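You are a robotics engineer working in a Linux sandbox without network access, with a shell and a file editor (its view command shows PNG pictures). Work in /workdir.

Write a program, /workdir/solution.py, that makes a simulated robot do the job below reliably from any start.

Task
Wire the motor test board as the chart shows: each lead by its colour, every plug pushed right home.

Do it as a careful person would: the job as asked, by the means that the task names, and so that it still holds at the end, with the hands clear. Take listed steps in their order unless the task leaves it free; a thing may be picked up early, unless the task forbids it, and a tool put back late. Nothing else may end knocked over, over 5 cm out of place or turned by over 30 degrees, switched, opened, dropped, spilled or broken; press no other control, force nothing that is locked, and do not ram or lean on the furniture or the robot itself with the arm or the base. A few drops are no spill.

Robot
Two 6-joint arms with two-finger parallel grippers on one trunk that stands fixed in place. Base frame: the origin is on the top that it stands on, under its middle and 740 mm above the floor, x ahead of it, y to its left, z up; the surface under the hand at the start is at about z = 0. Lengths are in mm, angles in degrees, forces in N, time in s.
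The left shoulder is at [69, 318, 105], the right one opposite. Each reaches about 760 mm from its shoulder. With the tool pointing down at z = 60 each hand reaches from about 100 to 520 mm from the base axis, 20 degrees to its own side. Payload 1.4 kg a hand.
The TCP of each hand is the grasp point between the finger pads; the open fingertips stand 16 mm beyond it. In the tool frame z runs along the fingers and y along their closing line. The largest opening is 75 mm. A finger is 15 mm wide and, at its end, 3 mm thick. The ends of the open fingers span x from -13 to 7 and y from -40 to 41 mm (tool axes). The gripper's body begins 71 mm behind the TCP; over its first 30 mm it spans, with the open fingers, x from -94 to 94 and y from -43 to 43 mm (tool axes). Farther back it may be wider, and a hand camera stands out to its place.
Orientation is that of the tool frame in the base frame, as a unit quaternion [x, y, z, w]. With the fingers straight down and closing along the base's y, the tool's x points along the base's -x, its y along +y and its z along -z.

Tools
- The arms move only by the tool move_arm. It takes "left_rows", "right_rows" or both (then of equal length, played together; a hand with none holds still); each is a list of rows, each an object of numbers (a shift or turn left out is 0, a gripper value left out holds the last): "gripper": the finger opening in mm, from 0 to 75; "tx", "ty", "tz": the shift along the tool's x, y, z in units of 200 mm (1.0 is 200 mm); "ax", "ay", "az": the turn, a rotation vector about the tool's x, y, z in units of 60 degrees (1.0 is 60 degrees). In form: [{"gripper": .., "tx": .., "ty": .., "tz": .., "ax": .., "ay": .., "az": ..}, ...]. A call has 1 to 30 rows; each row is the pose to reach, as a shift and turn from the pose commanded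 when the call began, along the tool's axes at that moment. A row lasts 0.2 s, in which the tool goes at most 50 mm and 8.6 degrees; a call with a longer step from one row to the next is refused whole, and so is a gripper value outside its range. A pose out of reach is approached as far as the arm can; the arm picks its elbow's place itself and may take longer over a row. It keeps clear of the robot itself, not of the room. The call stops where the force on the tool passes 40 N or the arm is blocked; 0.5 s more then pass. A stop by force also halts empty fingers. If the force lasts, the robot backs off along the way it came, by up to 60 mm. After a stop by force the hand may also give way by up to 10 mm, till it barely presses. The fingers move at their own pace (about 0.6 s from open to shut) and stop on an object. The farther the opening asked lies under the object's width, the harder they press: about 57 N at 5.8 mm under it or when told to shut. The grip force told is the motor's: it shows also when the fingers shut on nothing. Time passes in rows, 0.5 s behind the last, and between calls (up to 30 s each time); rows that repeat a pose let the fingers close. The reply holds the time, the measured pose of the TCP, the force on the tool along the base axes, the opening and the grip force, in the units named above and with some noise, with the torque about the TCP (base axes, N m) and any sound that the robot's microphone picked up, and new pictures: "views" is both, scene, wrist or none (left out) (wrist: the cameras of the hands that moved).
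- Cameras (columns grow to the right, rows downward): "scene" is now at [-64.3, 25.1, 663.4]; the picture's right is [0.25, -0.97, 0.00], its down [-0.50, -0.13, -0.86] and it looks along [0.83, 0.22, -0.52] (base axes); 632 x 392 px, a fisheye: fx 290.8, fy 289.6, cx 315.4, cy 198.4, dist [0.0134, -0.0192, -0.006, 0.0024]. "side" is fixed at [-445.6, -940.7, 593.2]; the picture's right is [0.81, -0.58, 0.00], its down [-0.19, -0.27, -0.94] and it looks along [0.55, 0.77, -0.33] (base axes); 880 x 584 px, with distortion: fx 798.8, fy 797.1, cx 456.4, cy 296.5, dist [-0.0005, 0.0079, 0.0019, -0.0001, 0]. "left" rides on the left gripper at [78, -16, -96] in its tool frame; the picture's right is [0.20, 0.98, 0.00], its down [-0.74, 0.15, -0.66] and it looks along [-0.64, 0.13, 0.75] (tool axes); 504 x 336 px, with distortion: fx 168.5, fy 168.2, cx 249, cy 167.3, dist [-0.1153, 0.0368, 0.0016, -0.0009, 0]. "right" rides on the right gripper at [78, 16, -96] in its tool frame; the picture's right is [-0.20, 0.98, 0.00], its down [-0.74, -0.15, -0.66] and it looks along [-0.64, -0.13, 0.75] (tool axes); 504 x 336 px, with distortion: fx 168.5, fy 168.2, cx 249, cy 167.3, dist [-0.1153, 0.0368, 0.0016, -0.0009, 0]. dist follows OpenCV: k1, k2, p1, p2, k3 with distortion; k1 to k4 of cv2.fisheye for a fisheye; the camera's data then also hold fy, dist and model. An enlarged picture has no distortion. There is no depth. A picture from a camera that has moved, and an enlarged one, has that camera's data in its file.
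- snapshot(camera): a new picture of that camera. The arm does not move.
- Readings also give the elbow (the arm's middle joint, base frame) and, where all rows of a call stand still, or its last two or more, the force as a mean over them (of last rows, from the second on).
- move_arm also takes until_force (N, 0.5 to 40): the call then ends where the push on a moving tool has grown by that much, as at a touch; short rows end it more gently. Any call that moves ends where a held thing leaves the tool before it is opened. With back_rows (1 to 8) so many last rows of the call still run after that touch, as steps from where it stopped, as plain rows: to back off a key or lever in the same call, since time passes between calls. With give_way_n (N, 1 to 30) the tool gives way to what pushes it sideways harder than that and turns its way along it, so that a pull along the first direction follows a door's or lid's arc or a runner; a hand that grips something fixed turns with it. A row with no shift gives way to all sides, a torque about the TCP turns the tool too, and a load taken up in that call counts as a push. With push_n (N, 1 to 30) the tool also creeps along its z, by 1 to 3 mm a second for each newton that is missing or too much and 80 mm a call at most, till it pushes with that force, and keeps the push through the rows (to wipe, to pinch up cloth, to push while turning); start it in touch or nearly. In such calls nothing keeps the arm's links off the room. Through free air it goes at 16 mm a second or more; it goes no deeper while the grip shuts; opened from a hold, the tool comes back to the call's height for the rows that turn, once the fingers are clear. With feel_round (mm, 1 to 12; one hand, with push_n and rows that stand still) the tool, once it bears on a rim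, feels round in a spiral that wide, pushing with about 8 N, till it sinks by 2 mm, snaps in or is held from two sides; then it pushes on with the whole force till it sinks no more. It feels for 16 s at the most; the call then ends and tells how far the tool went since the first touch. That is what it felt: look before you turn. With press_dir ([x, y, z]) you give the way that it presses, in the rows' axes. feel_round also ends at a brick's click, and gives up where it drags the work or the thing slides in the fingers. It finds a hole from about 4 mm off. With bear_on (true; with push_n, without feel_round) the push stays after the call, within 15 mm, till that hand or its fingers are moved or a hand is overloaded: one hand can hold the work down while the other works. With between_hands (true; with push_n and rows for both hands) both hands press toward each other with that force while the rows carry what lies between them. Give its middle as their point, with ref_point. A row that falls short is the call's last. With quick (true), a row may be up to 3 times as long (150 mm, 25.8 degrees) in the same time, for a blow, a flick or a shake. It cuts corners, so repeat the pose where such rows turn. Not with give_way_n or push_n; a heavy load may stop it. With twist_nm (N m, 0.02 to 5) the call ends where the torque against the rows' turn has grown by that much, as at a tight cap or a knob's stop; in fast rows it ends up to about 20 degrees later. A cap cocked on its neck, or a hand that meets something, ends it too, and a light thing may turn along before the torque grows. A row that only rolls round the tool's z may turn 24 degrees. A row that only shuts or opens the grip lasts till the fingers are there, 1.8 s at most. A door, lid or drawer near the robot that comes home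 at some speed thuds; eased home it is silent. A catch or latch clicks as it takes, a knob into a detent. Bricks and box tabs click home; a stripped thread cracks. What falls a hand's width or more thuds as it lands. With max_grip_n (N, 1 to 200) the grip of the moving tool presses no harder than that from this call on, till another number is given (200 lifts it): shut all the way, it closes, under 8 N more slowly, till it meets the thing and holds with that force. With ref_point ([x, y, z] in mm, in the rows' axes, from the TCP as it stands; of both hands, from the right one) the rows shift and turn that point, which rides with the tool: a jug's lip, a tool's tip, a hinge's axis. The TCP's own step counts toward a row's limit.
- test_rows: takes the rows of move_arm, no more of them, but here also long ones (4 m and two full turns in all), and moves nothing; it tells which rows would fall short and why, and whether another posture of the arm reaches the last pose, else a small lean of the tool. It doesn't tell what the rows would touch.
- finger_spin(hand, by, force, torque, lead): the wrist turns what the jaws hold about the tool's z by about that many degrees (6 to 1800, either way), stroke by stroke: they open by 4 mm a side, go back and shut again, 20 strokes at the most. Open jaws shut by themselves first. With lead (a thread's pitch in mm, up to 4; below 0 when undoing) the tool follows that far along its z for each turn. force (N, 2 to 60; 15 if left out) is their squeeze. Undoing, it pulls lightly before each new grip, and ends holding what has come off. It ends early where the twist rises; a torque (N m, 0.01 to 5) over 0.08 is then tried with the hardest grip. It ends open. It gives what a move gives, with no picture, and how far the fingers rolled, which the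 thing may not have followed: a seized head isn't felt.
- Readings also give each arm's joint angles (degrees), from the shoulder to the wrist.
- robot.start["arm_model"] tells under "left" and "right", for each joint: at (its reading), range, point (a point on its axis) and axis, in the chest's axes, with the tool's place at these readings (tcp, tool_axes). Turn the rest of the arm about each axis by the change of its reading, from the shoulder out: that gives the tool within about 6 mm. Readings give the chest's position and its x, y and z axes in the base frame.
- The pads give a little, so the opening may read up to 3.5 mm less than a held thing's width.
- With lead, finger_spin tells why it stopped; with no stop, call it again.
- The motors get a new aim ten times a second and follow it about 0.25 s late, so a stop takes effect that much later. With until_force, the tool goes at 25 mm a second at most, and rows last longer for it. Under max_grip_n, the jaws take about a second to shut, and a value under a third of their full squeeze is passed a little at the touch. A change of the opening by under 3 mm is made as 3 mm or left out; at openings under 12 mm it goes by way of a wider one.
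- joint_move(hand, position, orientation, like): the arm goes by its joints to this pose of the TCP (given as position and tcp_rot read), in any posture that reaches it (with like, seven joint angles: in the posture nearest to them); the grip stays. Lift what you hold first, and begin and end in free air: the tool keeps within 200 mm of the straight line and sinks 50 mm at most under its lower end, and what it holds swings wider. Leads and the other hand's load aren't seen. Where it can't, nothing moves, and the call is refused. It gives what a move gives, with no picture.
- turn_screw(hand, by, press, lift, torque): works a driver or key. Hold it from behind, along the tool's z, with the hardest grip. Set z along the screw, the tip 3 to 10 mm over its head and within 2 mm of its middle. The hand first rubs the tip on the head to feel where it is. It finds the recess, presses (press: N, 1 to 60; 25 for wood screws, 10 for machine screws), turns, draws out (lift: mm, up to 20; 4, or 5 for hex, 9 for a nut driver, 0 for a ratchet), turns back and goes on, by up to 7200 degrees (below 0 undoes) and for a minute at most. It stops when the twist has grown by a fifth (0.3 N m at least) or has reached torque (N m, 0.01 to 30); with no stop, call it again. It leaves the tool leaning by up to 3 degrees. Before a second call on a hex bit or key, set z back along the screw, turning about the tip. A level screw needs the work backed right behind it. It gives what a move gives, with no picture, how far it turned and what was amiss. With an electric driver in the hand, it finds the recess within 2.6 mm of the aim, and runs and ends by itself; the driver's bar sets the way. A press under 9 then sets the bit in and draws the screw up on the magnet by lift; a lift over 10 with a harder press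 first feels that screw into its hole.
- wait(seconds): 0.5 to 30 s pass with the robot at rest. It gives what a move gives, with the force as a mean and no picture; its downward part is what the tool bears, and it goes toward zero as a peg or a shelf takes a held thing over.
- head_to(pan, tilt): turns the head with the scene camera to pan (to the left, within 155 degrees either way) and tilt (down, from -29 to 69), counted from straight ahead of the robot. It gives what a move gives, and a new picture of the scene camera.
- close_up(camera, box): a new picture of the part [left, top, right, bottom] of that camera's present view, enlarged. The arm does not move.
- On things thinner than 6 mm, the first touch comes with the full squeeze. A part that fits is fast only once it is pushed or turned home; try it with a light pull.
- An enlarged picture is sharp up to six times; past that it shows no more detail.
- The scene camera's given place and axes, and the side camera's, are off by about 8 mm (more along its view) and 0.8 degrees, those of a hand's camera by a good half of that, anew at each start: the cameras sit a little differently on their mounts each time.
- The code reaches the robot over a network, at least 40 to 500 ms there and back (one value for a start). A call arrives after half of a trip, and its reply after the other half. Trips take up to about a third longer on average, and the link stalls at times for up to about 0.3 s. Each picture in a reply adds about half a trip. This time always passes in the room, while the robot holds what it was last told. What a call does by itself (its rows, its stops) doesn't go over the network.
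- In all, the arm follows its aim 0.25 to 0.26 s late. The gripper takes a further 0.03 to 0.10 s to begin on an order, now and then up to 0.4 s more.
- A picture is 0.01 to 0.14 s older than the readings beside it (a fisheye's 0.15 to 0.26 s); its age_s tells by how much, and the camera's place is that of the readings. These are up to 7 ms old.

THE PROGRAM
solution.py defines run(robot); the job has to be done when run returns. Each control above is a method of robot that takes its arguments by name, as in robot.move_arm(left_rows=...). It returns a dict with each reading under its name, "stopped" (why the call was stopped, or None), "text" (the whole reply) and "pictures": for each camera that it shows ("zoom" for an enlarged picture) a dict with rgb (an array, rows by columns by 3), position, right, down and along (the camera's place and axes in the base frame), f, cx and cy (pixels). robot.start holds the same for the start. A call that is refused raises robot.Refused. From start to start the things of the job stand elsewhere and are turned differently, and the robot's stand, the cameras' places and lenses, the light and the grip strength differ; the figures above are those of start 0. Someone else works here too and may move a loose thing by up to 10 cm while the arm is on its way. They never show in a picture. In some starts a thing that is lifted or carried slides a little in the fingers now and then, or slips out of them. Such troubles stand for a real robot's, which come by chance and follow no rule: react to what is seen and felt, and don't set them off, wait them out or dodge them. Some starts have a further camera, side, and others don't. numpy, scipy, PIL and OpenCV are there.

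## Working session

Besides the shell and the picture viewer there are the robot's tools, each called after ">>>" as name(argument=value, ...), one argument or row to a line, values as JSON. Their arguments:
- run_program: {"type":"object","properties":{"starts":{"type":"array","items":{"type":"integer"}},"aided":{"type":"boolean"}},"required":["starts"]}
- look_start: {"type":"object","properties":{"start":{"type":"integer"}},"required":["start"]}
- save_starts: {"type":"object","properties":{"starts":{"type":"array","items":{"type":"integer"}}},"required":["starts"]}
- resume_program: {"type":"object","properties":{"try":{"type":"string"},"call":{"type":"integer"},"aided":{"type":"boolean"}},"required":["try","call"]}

Start 0 reads:
clock: 0.0
left_position: [192.1, 630.4, 112.0]
left_tcp_rot: [-0.002, 1.0, 0.007, 0.006]
left_ft_force: [0.2, 0.8, -0.7]
left_ft_torque: [0.02, -0.01, 0.0]
left_opening: 74.9
left_grasp_force: 0.0
left_joint angles: [-62.1, 21.8, 0.0, 81.4, 75.8, 89.7, -61.9]
left_elbow: [115.0, 403.9, 350.1]
right_position: [397.9, -294.3, 120.4]
right_tcp_rot: [0.001, 1.0, 0.006, -0.012]
right_ft_force: [-0.3, -0.3, -1.0]
right_ft_torque: [-0.01, -0.04, 0.02]
right_opening: 74.9
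right_grasp_force: 0.0
right_joint angles: [0.5, 26.1, 0.0, 73.6, 81.6, 89.3, 0.6]
right_elbow: [196.0, -299.0, 342.1]
chest position: [0.1, -0.1, 104.9]
chest axes: [[1.0, 0.0, 0.0], [0.0, 1.0, 0.0], [0.0, 0.0, 1.0]]
head pan, tilt: [14.7, 31.1]
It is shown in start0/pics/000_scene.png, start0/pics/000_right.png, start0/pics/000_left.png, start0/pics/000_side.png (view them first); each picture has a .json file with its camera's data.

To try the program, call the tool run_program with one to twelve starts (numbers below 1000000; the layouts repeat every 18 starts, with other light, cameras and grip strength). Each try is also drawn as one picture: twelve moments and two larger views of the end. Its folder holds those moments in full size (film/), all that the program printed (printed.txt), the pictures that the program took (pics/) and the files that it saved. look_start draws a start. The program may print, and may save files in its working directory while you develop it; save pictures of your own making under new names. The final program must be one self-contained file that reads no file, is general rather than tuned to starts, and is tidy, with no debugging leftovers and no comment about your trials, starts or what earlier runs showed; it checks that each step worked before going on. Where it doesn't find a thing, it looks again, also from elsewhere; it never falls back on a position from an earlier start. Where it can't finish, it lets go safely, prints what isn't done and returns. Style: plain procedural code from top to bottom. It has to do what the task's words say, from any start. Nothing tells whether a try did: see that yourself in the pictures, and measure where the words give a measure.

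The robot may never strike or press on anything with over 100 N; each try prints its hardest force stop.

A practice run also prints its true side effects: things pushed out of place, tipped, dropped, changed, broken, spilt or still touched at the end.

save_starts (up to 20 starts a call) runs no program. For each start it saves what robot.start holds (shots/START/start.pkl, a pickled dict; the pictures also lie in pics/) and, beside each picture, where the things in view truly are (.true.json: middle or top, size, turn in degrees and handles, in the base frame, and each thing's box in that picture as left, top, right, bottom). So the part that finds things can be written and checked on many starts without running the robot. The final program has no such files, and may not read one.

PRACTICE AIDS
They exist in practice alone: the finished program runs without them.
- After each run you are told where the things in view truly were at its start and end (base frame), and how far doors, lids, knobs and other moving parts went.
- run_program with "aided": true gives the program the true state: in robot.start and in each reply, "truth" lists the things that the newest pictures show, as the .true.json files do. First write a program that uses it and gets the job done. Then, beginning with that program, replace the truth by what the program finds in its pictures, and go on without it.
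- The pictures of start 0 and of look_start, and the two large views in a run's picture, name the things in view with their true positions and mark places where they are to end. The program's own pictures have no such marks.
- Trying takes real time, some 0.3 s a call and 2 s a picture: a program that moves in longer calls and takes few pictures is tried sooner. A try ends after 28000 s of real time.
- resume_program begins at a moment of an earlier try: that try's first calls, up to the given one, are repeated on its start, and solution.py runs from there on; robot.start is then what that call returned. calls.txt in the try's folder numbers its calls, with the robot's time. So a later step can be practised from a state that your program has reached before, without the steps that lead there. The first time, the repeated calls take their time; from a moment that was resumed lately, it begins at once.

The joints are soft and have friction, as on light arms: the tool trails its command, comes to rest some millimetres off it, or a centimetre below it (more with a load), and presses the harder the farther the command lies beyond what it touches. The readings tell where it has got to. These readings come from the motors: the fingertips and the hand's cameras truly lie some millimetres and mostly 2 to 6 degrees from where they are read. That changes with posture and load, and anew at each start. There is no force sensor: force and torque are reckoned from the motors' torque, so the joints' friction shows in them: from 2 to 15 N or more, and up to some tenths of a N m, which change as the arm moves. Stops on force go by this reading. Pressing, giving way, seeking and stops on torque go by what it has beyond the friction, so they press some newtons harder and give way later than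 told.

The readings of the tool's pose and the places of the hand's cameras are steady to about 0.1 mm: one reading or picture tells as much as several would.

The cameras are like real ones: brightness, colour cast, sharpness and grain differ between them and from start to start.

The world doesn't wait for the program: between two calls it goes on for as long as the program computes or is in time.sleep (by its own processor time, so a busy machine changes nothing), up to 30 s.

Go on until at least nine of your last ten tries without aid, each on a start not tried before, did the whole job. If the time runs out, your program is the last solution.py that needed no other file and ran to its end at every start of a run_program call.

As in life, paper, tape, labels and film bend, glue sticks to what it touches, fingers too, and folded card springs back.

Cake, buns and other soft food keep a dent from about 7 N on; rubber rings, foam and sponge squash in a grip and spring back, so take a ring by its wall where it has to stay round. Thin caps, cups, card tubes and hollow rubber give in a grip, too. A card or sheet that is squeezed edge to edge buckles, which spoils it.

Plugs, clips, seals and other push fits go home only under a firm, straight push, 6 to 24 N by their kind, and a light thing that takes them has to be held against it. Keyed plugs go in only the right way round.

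```bash
cd /workdir; ls -laR . | head -50; cat start0/pics/*.json; nproc; free -g; python3 -V; pip list 2>/dev/null
```

```text
.:
total 16
drwxr-xr-x  4 agent agent 4096 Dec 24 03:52 .
drwxr-xr-x 22 root  root  4096 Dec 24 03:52 ..
drwxr-xr-x  2 agent agent 4096 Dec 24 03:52 pics
drwxr-xr-x  3 agent agent 4096 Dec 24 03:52 start0

./pics:
total 8
drwxr-xr-x 2 agent agent 4096 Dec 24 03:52 .
drwxr-xr-x 4 agent agent 4096 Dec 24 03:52 ..

./start0:
total 12
drwxr-xr-x 3 agent agent 4096 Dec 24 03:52 .
drwxr-xr-x 4 agent agent 4096 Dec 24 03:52 ..
drwxr-xr-x 2 agent agent 4096 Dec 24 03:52 pics

./start0/pics:
total 1480
drwxr-xr-x 2 agent agent   4096 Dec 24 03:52 .
drwxr-xr-x 3 agent agent   4096 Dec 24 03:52 ..
-rw-r--r-- 1 agent agent    274 Jan  1  1970 000_left.json
-rw-r--r-- 1 agent agent 230747 Jan  1  1970 000_left.png
-rw-r--r-- 1 agent agent    276 Jan  1  1970 000_right.json
-rw-r--r-- 1 agent agent 195093 Jan  1  1970 000_right.png
-rw-r--r-- 1 agent agent    270 Jan  1  1970 000_scene.json
-rw-r--r-- 1 agent agent 305084 Jan  1  1970 000_scene.png
-rw-r--r-- 1 agent agent    275 Jan  1  1970 000_side.json
-rw-r--r-- 1 agent agent 750092 Jan  1  1970 000_side.png
{"position": [113.1, 612.9, 207.2], "right": [-0.2044, 0.9788, 0.0098], "down": [0.7299, 0.1458, 0.6679], "along": [0.6523, 0.1437, -0.7442], "f": 168.5, "cx": 249.0, "cy": 167.3, "fy": 168.2, "dist": [-0.1153, 0.0368, 0.0016, -0.0009, 0], "model": "radial", "age_s": 0.027}{"position": [321.9, -279.5, 219.5], "right": [0.2059, 0.9786, 0.0062], "down": [0.7534, -0.1626, 0.6371], "along": [0.6246, -0.1264, -0.7708], "f": 168.5, "cx": 249.0, "cy": 167.3, "fy": 168.2, "dist": [-0.1153, 0.0368, 0.0016, -0.0009, 0], "model": "radial", "age_s": 0.027}{"position": [-64.3, 25.1, 663.4], "right": [0.2535, -0.9673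, 0.0], "down": [-0.5003, -0.1311, -0.8558], "along": [0.8279, 0.2169, -0.5172], "f": 290.8, "cx": 315.4, "cy": 198.4, "fy": 289.6, "dist": [0.0134, -0.0192, -0.006, 0.0024], "model": "fisheye", "age_s": 0.222}{"position": [-445.6, -940.7, 593.2], "right": [0.8131, -0.5821, 0.0], "down": [-0.1917, -0.2678, -0.9442], "along": [0.5496, 0.7678, -0.3293], "f": 798.8, "cx": 456.4, "cy": 296.5, "fy": 797.1, "dist": [-0.0005, 0.0079, 0.0019, -0.0001, 0], "model": "radial", "age_s": 0.07}2
               total        used        free      shared  buff/cache   available
Mem:               3           0           3           0           0           3
Swap:              0           0           0
Python 3.13.15
```

View /workdir/start0/pics/000_scene.png

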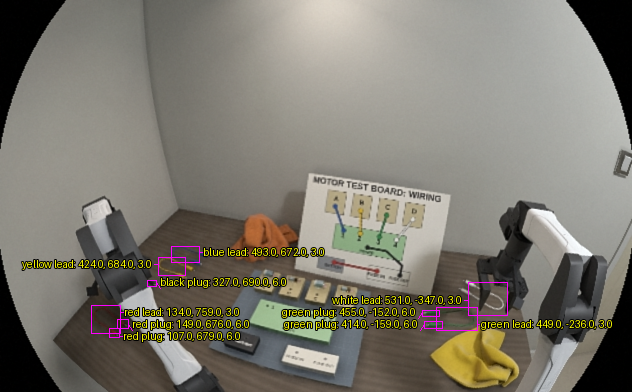

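View /workdir/start0/pics/000_right.png

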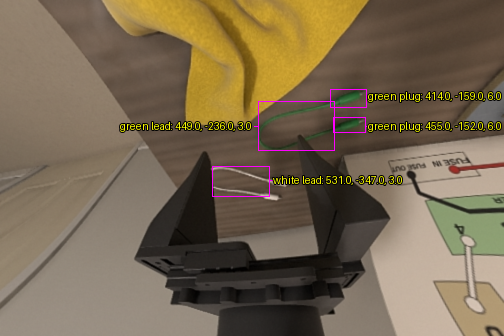

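View /workdir/start0/pics/000_left.png

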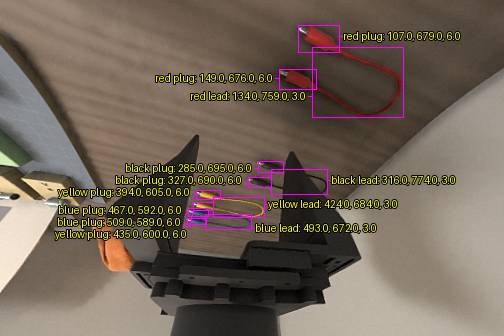

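View /workdir/start0/pics/000_side.png

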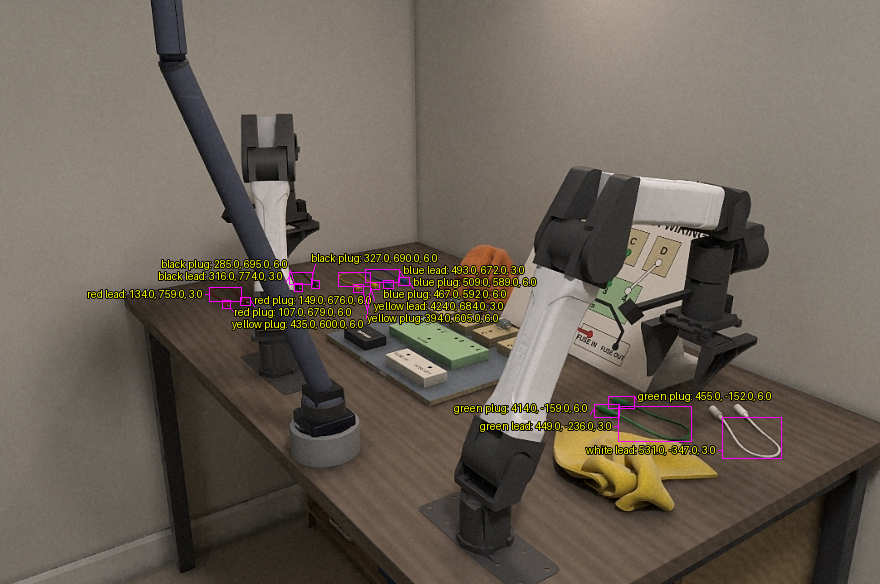

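>>> save_starts(
  starts=[0,1,2,3,4,5,6,7,8,9,10,11,12,13,14,15,16,17],
)

```text
shots/0: start.pkl, pics/000_scene.true.json, pics/000_right.true.json, pics/000_left.true.json, pics/000_side.true.json
shots/1: start.pkl, pics/000_scene.true.json, pics/000_right.true.json, pics/000_left.true.json, pics/000_side.true.json
shots/2: start.pkl, pics/000_scene.true.json, pics/000_right.true.json, pics/000_left.true.json, pics/000_side.true.json
shots/3: start.pkl, pics/000_scene.true.json, pics/000_right.true.json, pics/000_left.true.json, pics/000_side.true.json
shots/4: start.pkl, pics/000_scene.true.json, pics/000_right.true.json, pics/000_left.true.json, pics/000_side.true.json
shots/5: start.pkl, pics/000_scene.true.json, pics/000_right.true.json, pics/000_left.true.json, pics/000_side.true.json
shots/6: start.pkl, pics/000_scene.true.json, pics/000_right.true.json, pics/000_left.true.json, pics/000_side.true.json
shots/7: start.pkl, pics/000_scene.true.json, pics/000_right.true.json, pics/000_left.true.json, pics/000_side.true.json
shots/8: start.pkl, pics/000_scene.true.json, pics/000_right.true.json, pics/000_left.true.json, pics/000_side.true.json
shots/9: start.pkl, pics/000_scene.true.json, pics/000_right.true.json, pics/000_left.true.json, pics/000_side.true.json
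shots/10: start.pkl, pics/000_scene.true.json, pics/000_right.true.json, pics/000_left.true.json, pics/000_side.true.json
shots/11: start.pkl, pics/000_scene.true.json, pics/000_right.true.json, pics/000_left.true.json, pics/000_side.true.json
shots/12: start.pkl, pics/000_scene.true.json, pics/000_right.true.json, pics/000_left.true.json, pics/000_side.true.json
shots/13: start.pkl, pics/000_scene.true.json, pics/000_right.true.json, pics/000_left.true.json, pics/000_side.true.json
shots/14: start.pkl, pics/000_scene.true.json, pics/000_right.true.json, pics/000_left.true.json, pics/000_side.true.json
shots/15: start.pkl, pics/000_scene.true.json, pics/000_right.true.json, pics/000_left.true.json, pics/000_side.true.json
shots/16: start.pkl, pics/000_scene.true.json, pics/000_right.true.json, pics/000_left.true.json, pics/000_side.true.json
shots/17: start.pkl, pics/000_scene.true.json, pics/000_right.true.json, pics/000_left.true.json, pics/000_side.true.json
```

```bash
cd /workdir; python3 -c "
import numpy, scipy, PIL, cv2
print(numpy.__version__, scipy.__version__, PIL.__version__, cv2.__version__)
"; python3 -c "import matplotlib" ; python3 -c "import torch"; python3 -c "import sklearn"; which gcc g++ cc; fc-list | head
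```

```text
2.3.5 1.16.1 12.3.0 4.12.0Traceback (most recent call last):
  File "<string>", line 1, in <module>
    import matplotlib
ModuleNotFoundError: No module named 'matplotlib'
Traceback (most recent call last):
  File "<string>", line 1, in <module>
    import torch
ModuleNotFoundError: No module named 'torch'
Traceback (most recent call last):
  File "<string>", line 1, in <module>
    import sklearn
ModuleNotFoundError: No module named 'sklearn'
which: no gcc in (/usr/local/sbin:/usr/local/bin:/usr/sbin:/usr/bin:/sbin:/bin)
which: no g++ in (/usr/local/sbin:/usr/local/bin:/usr/sbin:/usr/bin:/sbin:/bin)
which: no cc in (/usr/local/sbin:/usr/local/bin:/usr/sbin:/usr/bin:/sbin:/bin)
bash: fc-list: command not found
```

```bash
cd /workdir; ls -R shots/0; for f in shots/0/pics/*.true.json; do echo $f; cat $f; echo; done; python3 -c "
import pickle
s=pickle.load(open('shots/0/start.pkl','rb'))
for k,v in s.items():
    if k=='pictures':
        for c,p in v.items(): print(c,{a:(b if a!='rgb' else b.shape) for a,b in p.items()})
    else: print(k,repr(v))
"
```

```text
shots/0:
pics
start.pkl

shots/0/pics:
000_left.json
000_left.png
000_left.true.json
000_right.json
000_right.png
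000_right.true.json
000_scene.json
000_scene.png
000_scene.true.json
000_side.json
000_side.png
000_side.true.json
shots/0/pics/000_left.true.json
{"time_s": 0.0, "things": [{"name": "red lead", "centre": [134.0, 759.0, 3.0], "corners": [[109.0, 700.0, 6.0], [151.0, 697.0, 6.0], [155.0, 800.0, 2.0], [119.0, 803.0, 2.0]], "top_z": 6.0, "box": [312, 47, 403, 117]}, {"name": "red plug", "centre": [107.0, 679.0, 6.0], "size": [12.0, 12.0, 45.0], "yaw": -5.0, "tilt": 90, "foot_top_z": [0.0, 12.0], "box": [298, 25, 339, 52]}, {"name": "red plug", "centre": [149.0, 676.0, 6.0], "size": [12.0, 12.0, 45.0], "yaw": 176.0, "tilt": 90, "foot_top_z": [0.0, 12.0], "box": [279, 69, 316, 89]}, {"name": "black lead", "centre": [316.0, 774.0, 3.0], "corners": [[288.0, 716.0, 6.0], [329.0, 711.0, 6.0], [339.0, 815.0, 2.0], [303.0, 818.0, 2.0]], "top_z": 6.0, "box": [271, 169, 327, 194]}, {"name": "black plug", "centre": [285.0, 695.0, 6.0], "size": [12.0, 12.0, 45.0], "yaw": -7.0, "tilt": 90, "foot_top_z": [0.0, 12.0], "box": [258, 161, 283, 172]}, {"name": "black plug", "centre": [327.0, 690.0, 6.0], "size": [12.0, 12.0, 45.0], "yaw": 174.0, "tilt": 90, "foot_top_z": [0.0, 12.0], "box": [248, 177, 271, 187]}, {"name": "blue lead", "centre": [493.0, 672.0, 3.0], "corners": [[468.0, 613.0, 6.0], [510.0, 610.0, 6.0], [513.0, 714.0, 2.0], [477.0, 716.0, 2.0]], "top_z": 6.0, "box": [205, 214, 251, 229]}, {"name": "blue plug", "centre": [467.0, 592.0, 6.0], "size": [12.0, 12.0, 45.0], "yaw": -4.0, "tilt": 90, "foot_top_z": [0.0, 12.0], "box": [188, 208, 208, 216]}, {"name": "blue plug", "centre": [509.0, 589.0, 6.0], "size": [12.0, 12.0, 45.0], "yaw": 177.0, "tilt": 90, "foot_top_z": [0.0, 12.0], "box": [187, 218, 206, 224]}, {"name": "yellow lead", "centre": [424.0, 684.0, 3.0], "corners": [[396.0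, 626.0, 6.0], [438.0, 621.0, 6.0], [447.0, 724.0, 2.0], [412.0, 728.0, 2.0]], "top_z": 6.0, "box": [213, 197, 264, 217]}, {"name": "yellow plug", "centre": [394.0, 605.0, 6.0], "size": [12.0, 12.0, 45.0], "yaw": -8.0, "tilt": 90, "foot_top_z": [0.0, 12.0], "box": [196, 190, 220, 199]}, {"name": "yellow plug", "centre": [435.0, 600.0, 6.0], "size": [12.0, 12.0, 45.0], "yaw": 174.0, "tilt": 90, "foot_top_z": [0.0, 12.0], "box": [193, 202, 213, 210]}, {"name": "green lead", "centre": [449.0, -236.0, 3.0], "corners": [[417.0, -180.0, 6.0], [438.0, -282.0, 2.0], [473.0, -275.0, 2.0], [459.0, -173.0, 6.0]], "top_z": 6.0}, {"name": "green plug", "centre": [414.0, -159.0, 6.0], "size": [12.0, 12.0, 45.0], "yaw": -170.0, "tilt": 90, "foot_top_z": [0.0, 12.0]}, {"name": "green plug", "centre": [455.0, -152.0, 6.0], "size": [12.0, 12.0, 45.0], "yaw": 10.0, "tilt": 90, "foot_top_z": [0.0, 12.0]}, {"name": "white lead", "centre": [531.0, -347.0, 3.0], "corners": [[495.0, -376.0, 2.0], [526.0, -393.0, 2.0], [578.0, -303.0, 6.0], [541.0, -284.0, 6.0]], "top_z": 6.0}]}
shots/0/pics/000_right.true.json
{"time_s": 0.0, "things": [{"name": "red lead", "centre": [134.0, 759.0, 3.0], "corners": [[109.0, 700.0, 6.0], [151.0, 697.0, 6.0], [155.0, 800.0, 2.0], [119.0, 803.0, 2.0]], "top_z": 6.0}, {"name": "red plug", "centre": [107.0, 679.0, 6.0], "size": [12.0, 12.0, 45.0], "yaw": -5.0, "tilt": 90, "foot_top_z": [0.0, 12.0]}, {"name": "red plug", "centre": [149.0, 676.0, 6.0], "size": [12.0, 12.0, 45.0], "yaw": 176.0, "tilt": 90, "foot_top_z": [0.0, 12.0]}, {"name": "black lead", "centre": [316.0, 774.0, 3.0], "corners": [[288.0, 716.0, 6.0], [329.0, 711.0, 6.0], [339.0, 815.0, 2.0], [303.0, 818.0, 2.0]], "top_z": 6.0}, {"name": "black plug", "centre": [285.0, 695.0, 6.0], "size": [12.0, 12.0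, 45.0], "yaw": -7.0, "tilt": 90, "foot_top_z": [0.0, 12.0]}, {"name": "black plug", "centre": [327.0, 690.0, 6.0], "size": [12.0, 12.0, 45.0], "yaw": 174.0, "tilt": 90, "foot_top_z": [0.0, 12.0]}, {"name": "blue lead", "centre": [493.0, 672.0, 3.0], "corners": [[468.0, 613.0, 6.0], [510.0, 610.0, 6.0], [513.0, 714.0, 2.0], [477.0, 716.0, 2.0]], "top_z": 6.0}, {"name": "blue plug", "centre": [467.0, 592.0, 6.0], "size": [12.0, 12.0, 45.0], "yaw": -4.0, "tilt": 90, "foot_top_z": [0.0, 12.0]}, {"name": "blue plug", "centre": [509.0, 589.0, 6.0], "size": [12.0, 12.0, 45.0], "yaw": 177.0, "tilt": 90, "foot_top_z": [0.0, 12.0]}, {"name": "yellow lead", "centre": [424.0, 684.0, 3.0], "corners": [[396.0, 626.0, 6.0], [438.0, 621.0, 6.0], [447.0, 724.0, 2.0], [412.0, 728.0, 2.0]], "top_z": 6.0}, {"name": "yellow plug", "centre": [394.0, 605.0, 6.0], "size": [12.0, 12.0, 45.0], "yaw": -8.0, "tilt": 90, "foot_top_z": [0.0, 12.0]}, {"name": "yellow plug", "centre": [435.0, 600.0, 6.0], "size": [12.0, 12.0, 45.0], "yaw": 174.0, "tilt": 90, "foot_top_z": [0.0, 12.0]}, {"name": "green lead", "centre": [449.0, -236.0, 3.0], "corners": [[417.0, -180.0, 6.0], [438.0, -282.0, 2.0], [473.0, -275.0, 2.0], [459.0, -173.0, 6.0]], "top_z": 6.0, "box": [258, 101, 334, 150]}, {"name": "green plug", "centre": [414.0, -159.0, 6.0], "size": [12.0, 12.0, 45.0], "yaw": -170.0, "tilt": 90, "foot_top_z": [0.0, 12.0], "box": [330, 89, 366, 107]}, {"name": "green plug", "centre": [455.0, -152.0, 6.0], "size": [12.0, 12.0, 45.0], "yaw": 10.0, "tilt": 90, "foot_top_z": [0.0, 12.0], "box": [333, 117, 365, 132]}, {"name": "white lead", "centre": [531.0, -347.0, 3.0], "corners": [[495.0, -376.0, 2.0], [526.0, -393.0, 2.0], [578.0, -303.0, 6.0], [541.0, -284.0, 6.0]], "top_z": 6.0, "box": [212, 166, 269, 196]}]}
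shots/0/pics/000_scene.true.json
{"time_s": 0.0, "things": [{"name": "red lead", "centre": [134.0, 759.0, 3.0], "corners": [[109.0, 700.0, 6.0], [151.0, 697.0, 6.0], [155.0, 800.0, 2.0], [119.0, 803.0, 2.0]], "top_z": 6.0, "box": [91, 305, 120, 333]}, {"name": "red plug", "centre": [107.0, 679.0, 6.0], "size": [12.0, 12.0, 45.0], "yaw": -5.0, "tilt": 90, "foot_top_z": [0.0, 12.0], "box": [109, 328, 119, 337]}, {"name": "red plug", "centre": [149.0, 676.0, 6.0], "size": [12.0, 12.0, 45.0], "yaw": 176.0, "tilt": 90, "foot_top_z": [0.0, 12.0], "box": [117, 319, 128, 328]}, {"name": "black lead", "centre": [316.0, 774.0, 3.0], "corners": [[288.0, 716.0, 6.0], [329.0, 711.0, 6.0], [339.0, 815.0, 2.0], [303.0, 818.0, 2.0]], "top_z": 6.0}, {"name": "black plug", "centre": [285.0, 695.0, 6.0], "size": [12.0, 12.0, 45.0], "yaw": -7.0, "tilt": 90, "foot_top_z": [0.0, 12.0]}, {"name": "black plug", "centre": [327.0, 690.0, 6.0], "size": [12.0, 12.0, 45.0], "yaw": 174.0, "tilt": 90, "foot_top_z": [0.0, 12.0], "box": [147, 280, 156, 286]}, {"name": "blue lead", "centre": [493.0, 672.0, 3.0], "corners": [[468.0, 613.0, 6.0], [510.0, 610.0, 6.0], [513.0, 714.0, 2.0], [477.0, 716.0, 2.0]], "top_z": 6.0, "box": [171, 246, 199, 262]}, {"name": "blue plug", "centre": [467.0, 592.0, 6.0], "size": [12.0, 12.0, 45.0], "yaw": -4.0, "tilt": 90, "foot_top_z": [0.0, 12.0]}, {"name": "blue plug", "centre": [509.0, 589.0, 6.0], "size": [12.0, 12.0, 45.0], "yaw": 177.0, "tilt": 90, "foot_top_z": [0.0, 12.0]}, {"name": "yellow lead", "centre": [424.0, 684.0, 3.0], "corners": [[396.0, 626.0, 6.0], [438.0, 621.0, 6.0], [447.0, 724.0, 2.0], [412.0, 728.0, 2.0]], "top_z": 6.0, "box": [158, 257, 185, 275]}, {"name": "yellow plug", "centre": [394.0, 605.0, 6.0], "size": [12.0, 12.0, 45.0], "yaw": -8.0, "tilt":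 90, "foot_top_z": [0.0, 12.0]}, {"name": "yellow plug", "centre": [435.0, 600.0, 6.0], "size": [12.0, 12.0, 45.0], "yaw": 174.0, "tilt": 90, "foot_top_z": [0.0, 12.0]}, {"name": "green lead", "centre": [449.0, -236.0, 3.0], "corners": [[417.0, -180.0, 6.0], [438.0, -282.0, 2.0], [473.0, -275.0, 2.0], [459.0, -173.0, 6.0]], "top_z": 6.0, "box": [436, 307, 477, 330]}, {"name": "green plug", "centre": [414.0, -159.0, 6.0], "size": [12.0, 12.0, 45.0], "yaw": -170.0, "tilt": 90, "foot_top_z": [0.0, 12.0], "box": [424, 321, 442, 328]}, {"name": "green plug", "centre": [455.0, -152.0, 6.0], "size": [12.0, 12.0, 45.0], "yaw": 10.0, "tilt": 90, "foot_top_z": [0.0, 12.0], "box": [422, 310, 439, 316]}, {"name": "white lead", "centre": [531.0, -347.0, 3.0], "corners": [[495.0, -376.0, 2.0], [526.0, -393.0, 2.0], [578.0, -303.0, 6.0], [541.0, -284.0, 6.0]], "top_z": 6.0, "box": [468, 282, 507, 315]}]}
shots/0/pics/000_side.true.json
{"time_s": 0.0, "things": [{"name": "red lead", "centre": [134.0, 759.0, 3.0], "corners": [[109.0, 700.0, 6.0], [151.0, 697.0, 6.0], [155.0, 800.0, 2.0], [119.0, 803.0, 2.0]], "top_z": 6.0, "box": [209, 287, 241, 301]}, {"name": "red plug", "centre": [107.0, 679.0, 6.0], "size": [12.0, 12.0, 45.0], "yaw": -5.0, "tilt": 90, "foot_top_z": [0.0, 12.0], "box": [222, 300, 230, 308]}, {"name": "red plug", "centre": [149.0, 676.0, 6.0], "size": [12.0, 12.0, 45.0], "yaw": 176.0, "tilt": 90, "foot_top_z": [0.0, 12.0], "box": [240, 297, 250, 305]}, {"name": "black lead", "centre": [316.0, 774.0, 3.0], "corners": [[288.0, 716.0, 6.0], [329.0, 711.0, 6.0], [339.0, 815.0, 2.0], [303.0, 818.0, 2.0]], "top_z": 6.0, "box": [289, 272, 312, 284]}, {"name": "black plug", "centre": [285.0, 695.0, 6.0], "size": [12.0, 12.0, 45.0], "yaw": -7.0, "tilt": 90, "foot_top_z": [0.0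, 12.0], "box": [294, 283, 302, 291]}, {"name": "black plug", "centre": [327.0, 690.0, 6.0], "size": [12.0, 12.0, 45.0], "yaw": 174.0, "tilt": 90, "foot_top_z": [0.0, 12.0], "box": [311, 280, 319, 288]}, {"name": "blue lead", "centre": [493.0, 672.0, 3.0], "corners": [[468.0, 613.0, 6.0], [510.0, 610.0, 6.0], [513.0, 714.0, 2.0], [477.0, 716.0, 2.0]], "top_z": 6.0, "box": [365, 269, 399, 282]}, {"name": "blue plug", "centre": [467.0, 592.0, 6.0], "size": [12.0, 12.0, 45.0], "yaw": -4.0, "tilt": 90, "foot_top_z": [0.0, 12.0], "box": [383, 280, 393, 288]}, {"name": "blue plug", "centre": [509.0, 589.0, 6.0], "size": [12.0, 12.0, 45.0], "yaw": 177.0, "tilt": 90, "foot_top_z": [0.0, 12.0], "box": [398, 277, 409, 285]}, {"name": "yellow lead", "centre": [424.0, 684.0, 3.0], "corners": [[396.0, 626.0, 6.0], [438.0, 621.0, 6.0], [447.0, 724.0, 2.0], [412.0, 728.0, 2.0]], "top_z": 6.0, "box": [338, 272, 370, 286]}, {"name": "yellow plug", "centre": [394.0, 605.0, 6.0], "size": [12.0, 12.0, 45.0], "yaw": -8.0, "tilt": 90, "foot_top_z": [0.0, 12.0], "box": [353, 284, 363, 292]}, {"name": "yellow plug", "centre": [435.0, 600.0, 6.0], "size": [12.0, 12.0, 45.0], "yaw": 174.0, "tilt": 90, "foot_top_z": [0.0, 12.0], "box": [370, 282, 379, 289]}, {"name": "green lead", "centre": [449.0, -236.0, 3.0], "corners": [[417.0, -180.0, 6.0], [438.0, -282.0, 2.0], [473.0, -275.0, 2.0], [459.0, -173.0, 6.0]], "top_z": 6.0, "box": [618, 406, 691, 441]}, {"name": "green plug", "centre": [414.0, -159.0, 6.0], "size": [12.0, 12.0, 45.0], "yaw": -170.0, "tilt": 90, "foot_top_z": [0.0, 12.0], "box": [594, 404, 619, 417]}, {"name": "green plug", "centre": [455.0, -152.0, 6.0], "size": [12.0, 12.0, 45.0], "yaw": 10.0, "tilt": 90, "foot_top_z": [0.0, 12.0], "box": [608, 396, 634, 408]}, {"name": "white lead",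 "centre": [531.0, -347.0, 3.0], "corners": [[495.0, -376.0, 2.0], [526.0, -393.0, 2.0], [578.0, -303.0, 6.0], [541.0, -284.0, 6.0]], "top_z": 6.0, "box": [722, 417, 781, 458]}]}
stopped None
text 'clock: 0.0\nleft_position: [192.1, 630.4, 112.0]\nleft_tcp_rot: [-0.002, 1.0, 0.007, 0.006]\nleft_ft_force: [0.2, 0.8, -0.7]\nleft_ft_torque: [0.02, -0.01, 0.0]\nleft_opening: 74.9\nleft_grasp_force: 0.0\nleft_joint angles: [-62.1, 21.8, 0.0, 81.4, 75.8, 89.7, -61.9]\nleft_elbow: [115.0, 403.9, 350.1]\nright_position: [397.9, -294.3, 120.4]\nright_tcp_rot: [0.001, 1.0, 0.006, -0.012]\nright_ft_force: [-0.3, -0.3, -1.0]\nright_ft_torque: [-0.01, -0.04, 0.02]\nright_opening: 74.9\nright_grasp_force: 0.0\nright_joint angles: [0.5, 26.1, 0.0, 73.6, 81.6, 89.3, 0.6]\nright_elbow: [196.0, -299.0, 342.1]\nchest position: [0.1, -0.1, 104.9]\nchest axes: [[1.0, 0.0, 0.0], [0.0, 1.0, 0.0], [0.0, 0.0, 1.0]]\nhead pan, tilt: [14.7, 31.1]'
clock 0.0
left_position [192.1, 630.4, 112.0]
left_tcp_rot [-0.002, 1.0, 0.007, 0.006]
left_ft_force [0.2, 0.8, -0.7]
left_ft_torque [0.02, -0.01, 0.0]
left_opening 74.9
left_grasp_force 0.0
left_joint angles [-62.1, 21.8, 0.0, 81.4, 75.8, 89.7, -61.9]
left_elbow [115.0, 403.9, 350.1]
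right_position [397.9, -294.3, 120.4]
right_tcp_rot [0.001, 1.0, 0.006, -0.012]
right_ft_force [-0.3, -0.3, -1.0]
right_ft_torque [-0.01, -0.04, 0.02]
right_opening 74.9
right_grasp_force 0.0
right_joint angles [0.5, 26.1, 0.0, 73.6, 81.6, 89.3, 0.6]
right_elbow [196.0, -299.0, 342.1]
chest position [0.1, -0.1, 104.9]
chest axes [[1.0, 0.0, 0.0], [0.0, 1.0, 0.0], [0.0, 0.0, 1.0]]
head pan, tilt [14.7, 31.1]
scene {'position': array([-64.3,  25.1, 663.4]), 'right': array([ 0.2535, -0.9673,  0.    ]), 'down': array([-0.5003, -0.1311, -0.8558]), 'along': array([ 0.8279,  0.2169, -0.5172]), 'f': 290.8, 'cx': 315.4, 'cy': 198.4, 'fy': 289.6, 'dist': array([ 0.0134, -0.0192, -0.006 ,  0.0024]), 'model': 'fisheye', 'age_s': 0.222, 'rgb': (392, 632, 3)}
right {'position': array([ 321.9, -279.5,  219.5]), 'right': array([0.2059, 0.9786, 0.0062]), 'down': array([ 0.7534, -0.1626,  0.6371]), 'along': array([ 0.6246, -0.1264, -0.7708]), 'f': 168.5, 'cx': 249.0, 'cy': 167.3, 'fy': 168.2, 'dist': array([-0.1153,  0.0368,  0.0016, -0.0009,  0.    ]), 'model': 'radial', 'age_s': 0.027, 'rgb': (336, 504, 3)}
left {'position': array([113.1, 612.9, 207.2]), 'right': array([-0.2044,  0.9788,  0.0098]), 'down': array([0.7299, 0.1458, 0.6679]), 'along': array([ 0.6523,  0.1437, -0.7442]), 'f': 168.5, 'cx': 249.0, 'cy': 167.3, 'fy': 168.2, 'dist': array([-0.1153,  0.0368,  0.0016, -0.0009,  0.    ]), 'model': 'radial', 'age_s': 0.027, 'rgb': (336, 504, 3)}
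side {'position': array([-445.6, -940.7,  593.2]), 'right': array([ 0.8131, -0.5821,  0.    ]), 'down': array([-0.1917, -0.2678, -0.9442]), 'along': array([ 0.5496,  0.7678, -0.3293]), 'f': 798.8, 'cx': 456.4, 'cy': 296.5, 'fy': 797.1, 'dist': array([-0.0005,  0.0079,  0.0019, -0.0001,  0.    ]), 'model': 'radial', 'age_s': 0.07, 'rgb': (584, 880, 3)}
arm_model {'left': {'at': [-62.08, 21.78, 0.0, 81.39, 75.82, 89.74, -61.91], 'range': [[-148.0, 173.0], [-88.0, 118.0], [0.0, 0.0], [2.0, 175.0], [-88.0, 88.0], [2.0, 178.0], [-118.0, 118.0]], 'point': [[60.0, 300.0, -40.9], [69.4, 317.7, 0.0], [69.4, 317.7, 0.0], [115.3, 404.2, 245.2], [233.4, 627.1, 247.8], [252.5, 663.1, 174.5], [234.4, 628.7, 138.5]], 'axis': [[0.0, 0.0, -1.0], [-0.8836, 0.4683, 0.0], [0.0, 0.0, 0.0], [-0.8836, 0.4683, 0.0], [-0.8836, 0.4683, 0.0], [0.4682, 0.8835, 0.0177], [-0.0123, -0.0135, 0.9998]], 'slides': [False, False, False, False, False, False, False], 'tcp': [192.0, 630.4, 7.0], 'tool_axes': [[-0.9999, -0.0028, -0.0124], [-0.003, 0.9999, 0.0134], [0.0123, 0.0135, -0.9998]]}, 'right': {'at': [0.53, 26.14, 0.0, 73.61, 81.63, 89.29, 0.63], 'range': [[-148.0, 173.0], [-88.0, 118.0], [0.0, 0.0], [2.0, 175.0], [-88.0, 88.0], [2.0, 178.0], [-118.0, 118.0]], 'point': [[60.0, -300.0, -40.9], [80.0, -299.8, 0.0], [80.0, -299.8, 0.0], [196.3, -298.7, 237.0], [447.9, -296.4, 254.7], [485.6, -296.1, 179.8], [445.3, -296.0, 145.4]], 'axis': [[0.0, 0.0, 1.0], [-0.0093, 1.0, 0.0], [0.0, 0.0, 0.0], [-0.0093, 1.0, 0.0], [-0.0093, 1.0, 0.0], [-0.9997, -0.0093, 0.024], [-0.0241, 0.0121, -0.9996]], 'slides': [False, False, False, False, False, False, False], 'tcp': [398.1, -294.3, 15.5], 'tool_axes': [[-0.9997, 0.0016, 0.0241], [0.0019, 0.9999, 0.0121], [-0.0241, 0.0121, -0.9996]]}}
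```

```bash
cd /workdir; mkdir -p v; cat > mont.py <<'E'
import sys,cv2,numpy as np
def mont(files,cols,out,scale=1.0,label=True):
    ims=[]
    for f in files:
        im=cv2.imread(f) if isinstance(f,str) else f
        if scale!=1: im=cv2.resize(im,None,fx=scale,fy=scale,interpolation=cv2.INTER_AREA if scale<1 else cv2.INTER_CUBIC)
        if label and isinstance(f,str):
            im=im.copy();cv2.putText(im,f[-34:],(3,12),0,0.4,(0,255,255),1)
        ims.append(im)
    h=max(i.shape[0] for i in ims);w=max(i.shape[1] for i in ims)
    rows=(len(ims)+cols-1)//cols
    M=np.zeros((rows*h,cols*w,3),np.uint8)
    for k,i in enumerate(ims):
        M[k//cols*h:k//cols*h+i.shape[0],k%cols*w:k%cols*w+i.shape[1]]=i
    cv2.imwrite(out,M)
if __name__=='__main__':
    mont(sys.argv[4:],int(sys.argv[2]),sys.argv[1],float(sys.argv[3]))
E
python3 mont.py v/a.png 3 1 $(for i in 0 1 2 3 4 5 6 7 8; do echo shots/$i/pics/000_scene.png; done)
python3 mont.py v/b.png 3 1 $(for i in 9 10 11 12 13 14 15 16 17; do echo shots/$i/pics/000_scene.png; done)
python3 - <<'E'
import json,pickle
for i in range(18):
    s=pickle.load(open(f'/workdir/shots/{i}/start.pkl','rb'))
    print(i,s['left_position'],s['right_position'],s['head pan, tilt'],s['pictures']['scene']['position'],s['chest position'],s['pictures']['scene']['f'],s['pictures']['left']['f'],s['pictures']['scene']['rgb'].shape,s['pictures']['left']['rgb'].shape,s['pictures']['scene']['model'],s['pictures']['left']['model'])
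    seen={}
    for c in ['scene','left','right','side']:
        try: t=json.load(open(f'/workdir/shots/{i}/pics/000_{c}.true.json'))
        except: continue
        for th in t['things']:
            seen[(th['name'],tuple(th['centre']))]=th
    print('   ',[(k[0],k[1][:2]) for k in seen if 'plug' not in k[0]])
E
```

```text
0 [192.1, 630.4, 112.0] [397.9, -294.3, 120.4] [14.7, 31.1] [-64.3  25.1 663.4] [0.1, -0.1, 104.9] 290.8 168.5 (392, 632, 3) (336, 504, 3) fisheye radial
    [('red lead', (134.0, 759.0)), ('black lead', (316.0, 774.0)), ('blue lead', (493.0, 672.0)), ('yellow lead', (424.0, 684.0)), ('green lead', (449.0, -236.0)), ('white lead', (531.0, -347.0))]
1 [189.8, 629.8, 113.3] [397.8, -295.1, 122.0] [25.5, 35.5] [-73.1  41.5 656. ] [0.0, 0.0, 105.0] 290.8 168.5 (392, 632, 3) (336, 504, 3) fisheye radial
    [('red lead', (21.0, 741.0)), ('black lead', (271.0, 739.0)), ('blue lead', (354.0, 688.0)), ('yellow lead', (489.0, 766.0)), ('green lead', (352.0, -252.0)), ('white lead', (612.0, -326.0))]
2 [199.5, 521.2, 112.3] [398.5, -295.1, 120.5] [8.8, 68.8] [-101.     9.1  609.4] [0.1, 0.1, 104.8] 290.8 168.5 (392, 632, 3) (336, 504, 3) fisheye radial
    [('red lead', (209.0, 579.0)), ('black lead', (293.0, 634.0)), ('blue lead', (470.0, 516.0)), ('yellow lead', (586.0, 600.0)), ('green lead', (472.0, -463.0)), ('white lead', (625.0, -414.0))]
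3 [398.7, 295.9, 115.1] [269.8, -465.8, 119.2] [0.6, 68.8] [-100.3    0.7  609.4] [-0.0, -0.1, 104.9] 290.8 168.5 (392, 632, 3) (336, 504, 3) fisheye radial
    [('red lead', (127.0, 495.0)), ('black lead', (307.0, 409.0)), ('blue lead', (483.0, 404.0)), ('yellow lead', (603.0, 412.0)), ('green lead', (438.0, -551.0)), ('white lead', (604.0, -550.0))]
4 [190.9, 525.9, 115.1] [398.5, -295.7, 120.8] [10.0, 40.6] [-68.9  16.2 647.6] [0.2, -0.1, 105.1] 290.8 168.5 (392, 632, 3) (336, 504, 3) fisheye radial
    [('red lead', (209.0, 629.0)), ('black lead', (292.0, 651.0)), ('blue lead', (287.0, 553.0)), ('yellow lead', (547.0, 502.0)), ('green lead', (376.0, -387.0)), ('white lead', (590.0, -499.0))]
5 [189.8, 631.0, 113.0] [398.5, -294.5, 121.3] [24.7, 38.9] [-74.7  39.2 650.3] [0.1, -0.1, 105.2] 290.8 168.5 (392, 632, 3) (336, 504, 3) fisheye radial
    [('red lead', (154.0, 804.0)), ('black lead', (438.0, 722.0)), ('blue lead', (299.0, 743.0)), ('yellow lead', (521.0, 681.0)), ('green lead', (389.0, -213.0)), ('white lead', (462.0, -288.0))]
6 [398.7, 294.7, 115.9] [399.4, -295.7, 120.8] [15.9, 33.8] [-60.8  28.3 655. ] [-0.0, 0.0, 105.1] 290.8 168.5 (392, 632, 3) (336, 504, 3) fisheye radial
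    [('red lead', (220.0, 514.0)), ('black lead', (384.0, 409.0)), ('blue lead', (464.0, 413.0)), ('yellow lead', (485.0, 550.0)), ('green lead', (435.0, -514.0)), ('white lead', (602.0, -539.0))]
7 [208.9, 623.3, 107.8] [400.0, -295.1, 120.3] [1.7, 37.3] [-65.    2.8 652.9] [0.2, -0.1, 104.9] 290.8 168.5 (392, 632, 3) (336, 504, 3) fisheye radial
    [('red lead', (185.0, 653.0)), ('black lead', (329.0, 645.0)), ('blue lead', (476.0, 570.0)), ('yellow lead', (564.0, 648.0)), ('green lead', (372.0, -342.0)), ('white lead', (438.0, -417.0))]
8 [202.8, 519.3, 115.1] [398.7, -294.2, 121.0] [19.0, 68.8] [-103.5   19.4  609.4] [0.0, 0.1, 105.1] 290.8 168.5 (392, 632, 3) (336, 504, 3) fisheye radial
    [('red lead', (198.0, 600.0)), ('black lead', (396.0, 502.0)), ('blue lead', (543.0, 522.0)), ('yellow lead', (508.0, 610.0)), ('green lead', (404.0, -451.0)), ('white lead', (419.0, -383.0))]
9 [255.7, 480.0, 114.8] [398.9, -294.2, 121.1] [-5.9, 56.0] [-83.5  -7.9 624.7] [0.2, 0.1, 105.0] 290.8 168.5 (392, 632, 3) (336, 504, 3) fisheye radial
    [('red lead', (155.0, 516.0)), ('black lead', (312.0, 469.0)), ('blue lead', (490.0, 428.0)), ('yellow lead', (505.0, 489.0)), ('green lead', (454.0, -535.0)), ('white lead', (568.0, -617.0))]
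10 [160.2, 537.0, 121.9] [399.0, -295.4, 120.3] [16.2, 68.8] [-102.6   16.7  609.4] [0.0, -0.1, 105.1] 290.8 168.5 (392, 632, 3) (336, 504, 3) fisheye radial
    [('red lead', (122.0, 686.0)), ('black lead', (267.0, 716.0)), ('blue lead', (370.0, 630.0)), ('yellow lead', (451.0, 638.0)), ('green lead', (430.0, -394.0)), ('white lead', (587.0, -361.0))]
11 [190.6, 630.5, 111.9] [398.6, -294.8, 120.6] [19.6, 58.6] [-90.6  24.8 621.3] [0.1, 0.1, 105.1] 290.8 168.5 (392, 632, 3) (336, 504, 3) fisheye radial
    [('red lead', (114.0, 802.0)), ('black lead', (305.0, 745.0)), ('blue lead', (391.0, 702.0)), ('yellow lead', (498.0, 742.0)), ('green lead', (378.0, -185.0)), ('white lead', (538.0, -276.0))]
12 [188.6, 630.9, 112.6] [399.6, -295.6, 120.0] [17.5, 62.0] [-93.9  20.9 617. ] [0.1, -0.1, 105.1] 290.8 168.5 (392, 632, 3) (336, 504, 3) fisheye radial
    [('red lead', (189.0, 728.0)), ('black lead', (262.0, 633.0)), ('blue lead', (389.0, 639.0)), ('yellow lead', (465.0, 583.0)), ('green lead', (428.0, -284.0)), ('white lead', (497.0, -357.0))]
13 [188.8, 631.0, 112.9] [398.0, -294.5, 121.0] [15.4, 53.8] [-83.4  21.1 627.6] [-0.1, 0.0, 105.0] 290.8 168.5 (392, 632, 3) (336, 504, 3) fisheye radial
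    [('red lead', (156.0, 825.0)), ('black lead', (222.0, 787.0)), ('blue lead', (432.0, 708.0)), ('yellow lead', (556.0, 798.0)), ('green lead', (408.0, -209.0)), ('white lead', (519.0, -250.0))]
14 [188.2, 628.6, 111.1] [398.8, -295.0, 120.6] [20.4, 65.7] [-99.9  22.4 612.7] [0.1, -0.1, 105.1] 290.8 168.5 (392, 632, 3) (336, 504, 3) fisheye radial
    [('red lead', (251.0, 738.0)), ('black lead', (336.0, 682.0)), ('blue lead', (409.0, 765.0)), ('yellow lead', (551.0, 766.0)), ('green lead', (385.0, -259.0)), ('white lead', (558.0, -299.0))]
15 [189.6, 631.0, 112.9] [397.4, -294.7, 121.6] [13.7, 27.2] [-62.   23.8 670.3] [-0.0, -0.1, 105.1] 290.8 168.5 (392, 632, 3) (336, 504, 3) fisheye radial
    [('red lead', (155.0, 782.0)), ('black lead', (410.0, 730.0)), ('blue lead', (326.0, 786.0)), ('yellow lead', (536.0, 796.0)), ('green lead', (434.0, -207.0)), ('white lead', (467.0, -221.0))]
16 [189.8, 629.3, 115.8] [395.0, -294.2, 124.7] [17.1, 68.8] [-102.9   17.5  609.4] [-0.2, -0.0, 104.9] 290.8 168.5 (392, 632, 3) (336, 504, 3) fisheye radial
    [('red lead', (146.0, 707.0)), ('black lead', (203.0, 699.0)), ('blue lead', (383.0, 635.0)), ('yellow lead', (495.0, 581.0)), ('green lead', (367.0, -369.0)), ('white lead', (552.0, -370.0))]
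17 [398.4, 294.7, 110.6] [398.6, -294.6, 123.5] [30.2, 47.3] [-85.2  43.5 637.1] [-0.2, 0.1, 104.8] 290.8 168.5 (392, 632, 3) (336, 504, 3) fisheye radial
    [('red lead', (190.0, 789.0)), ('black lead', (306.0, 782.0)), ('blue lead', (371.0, 806.0)), ('yellow lead', (417.0, 709.0)), ('green lead', (395.0, -247.0)), ('white lead', (553.0, -343.0))]
```

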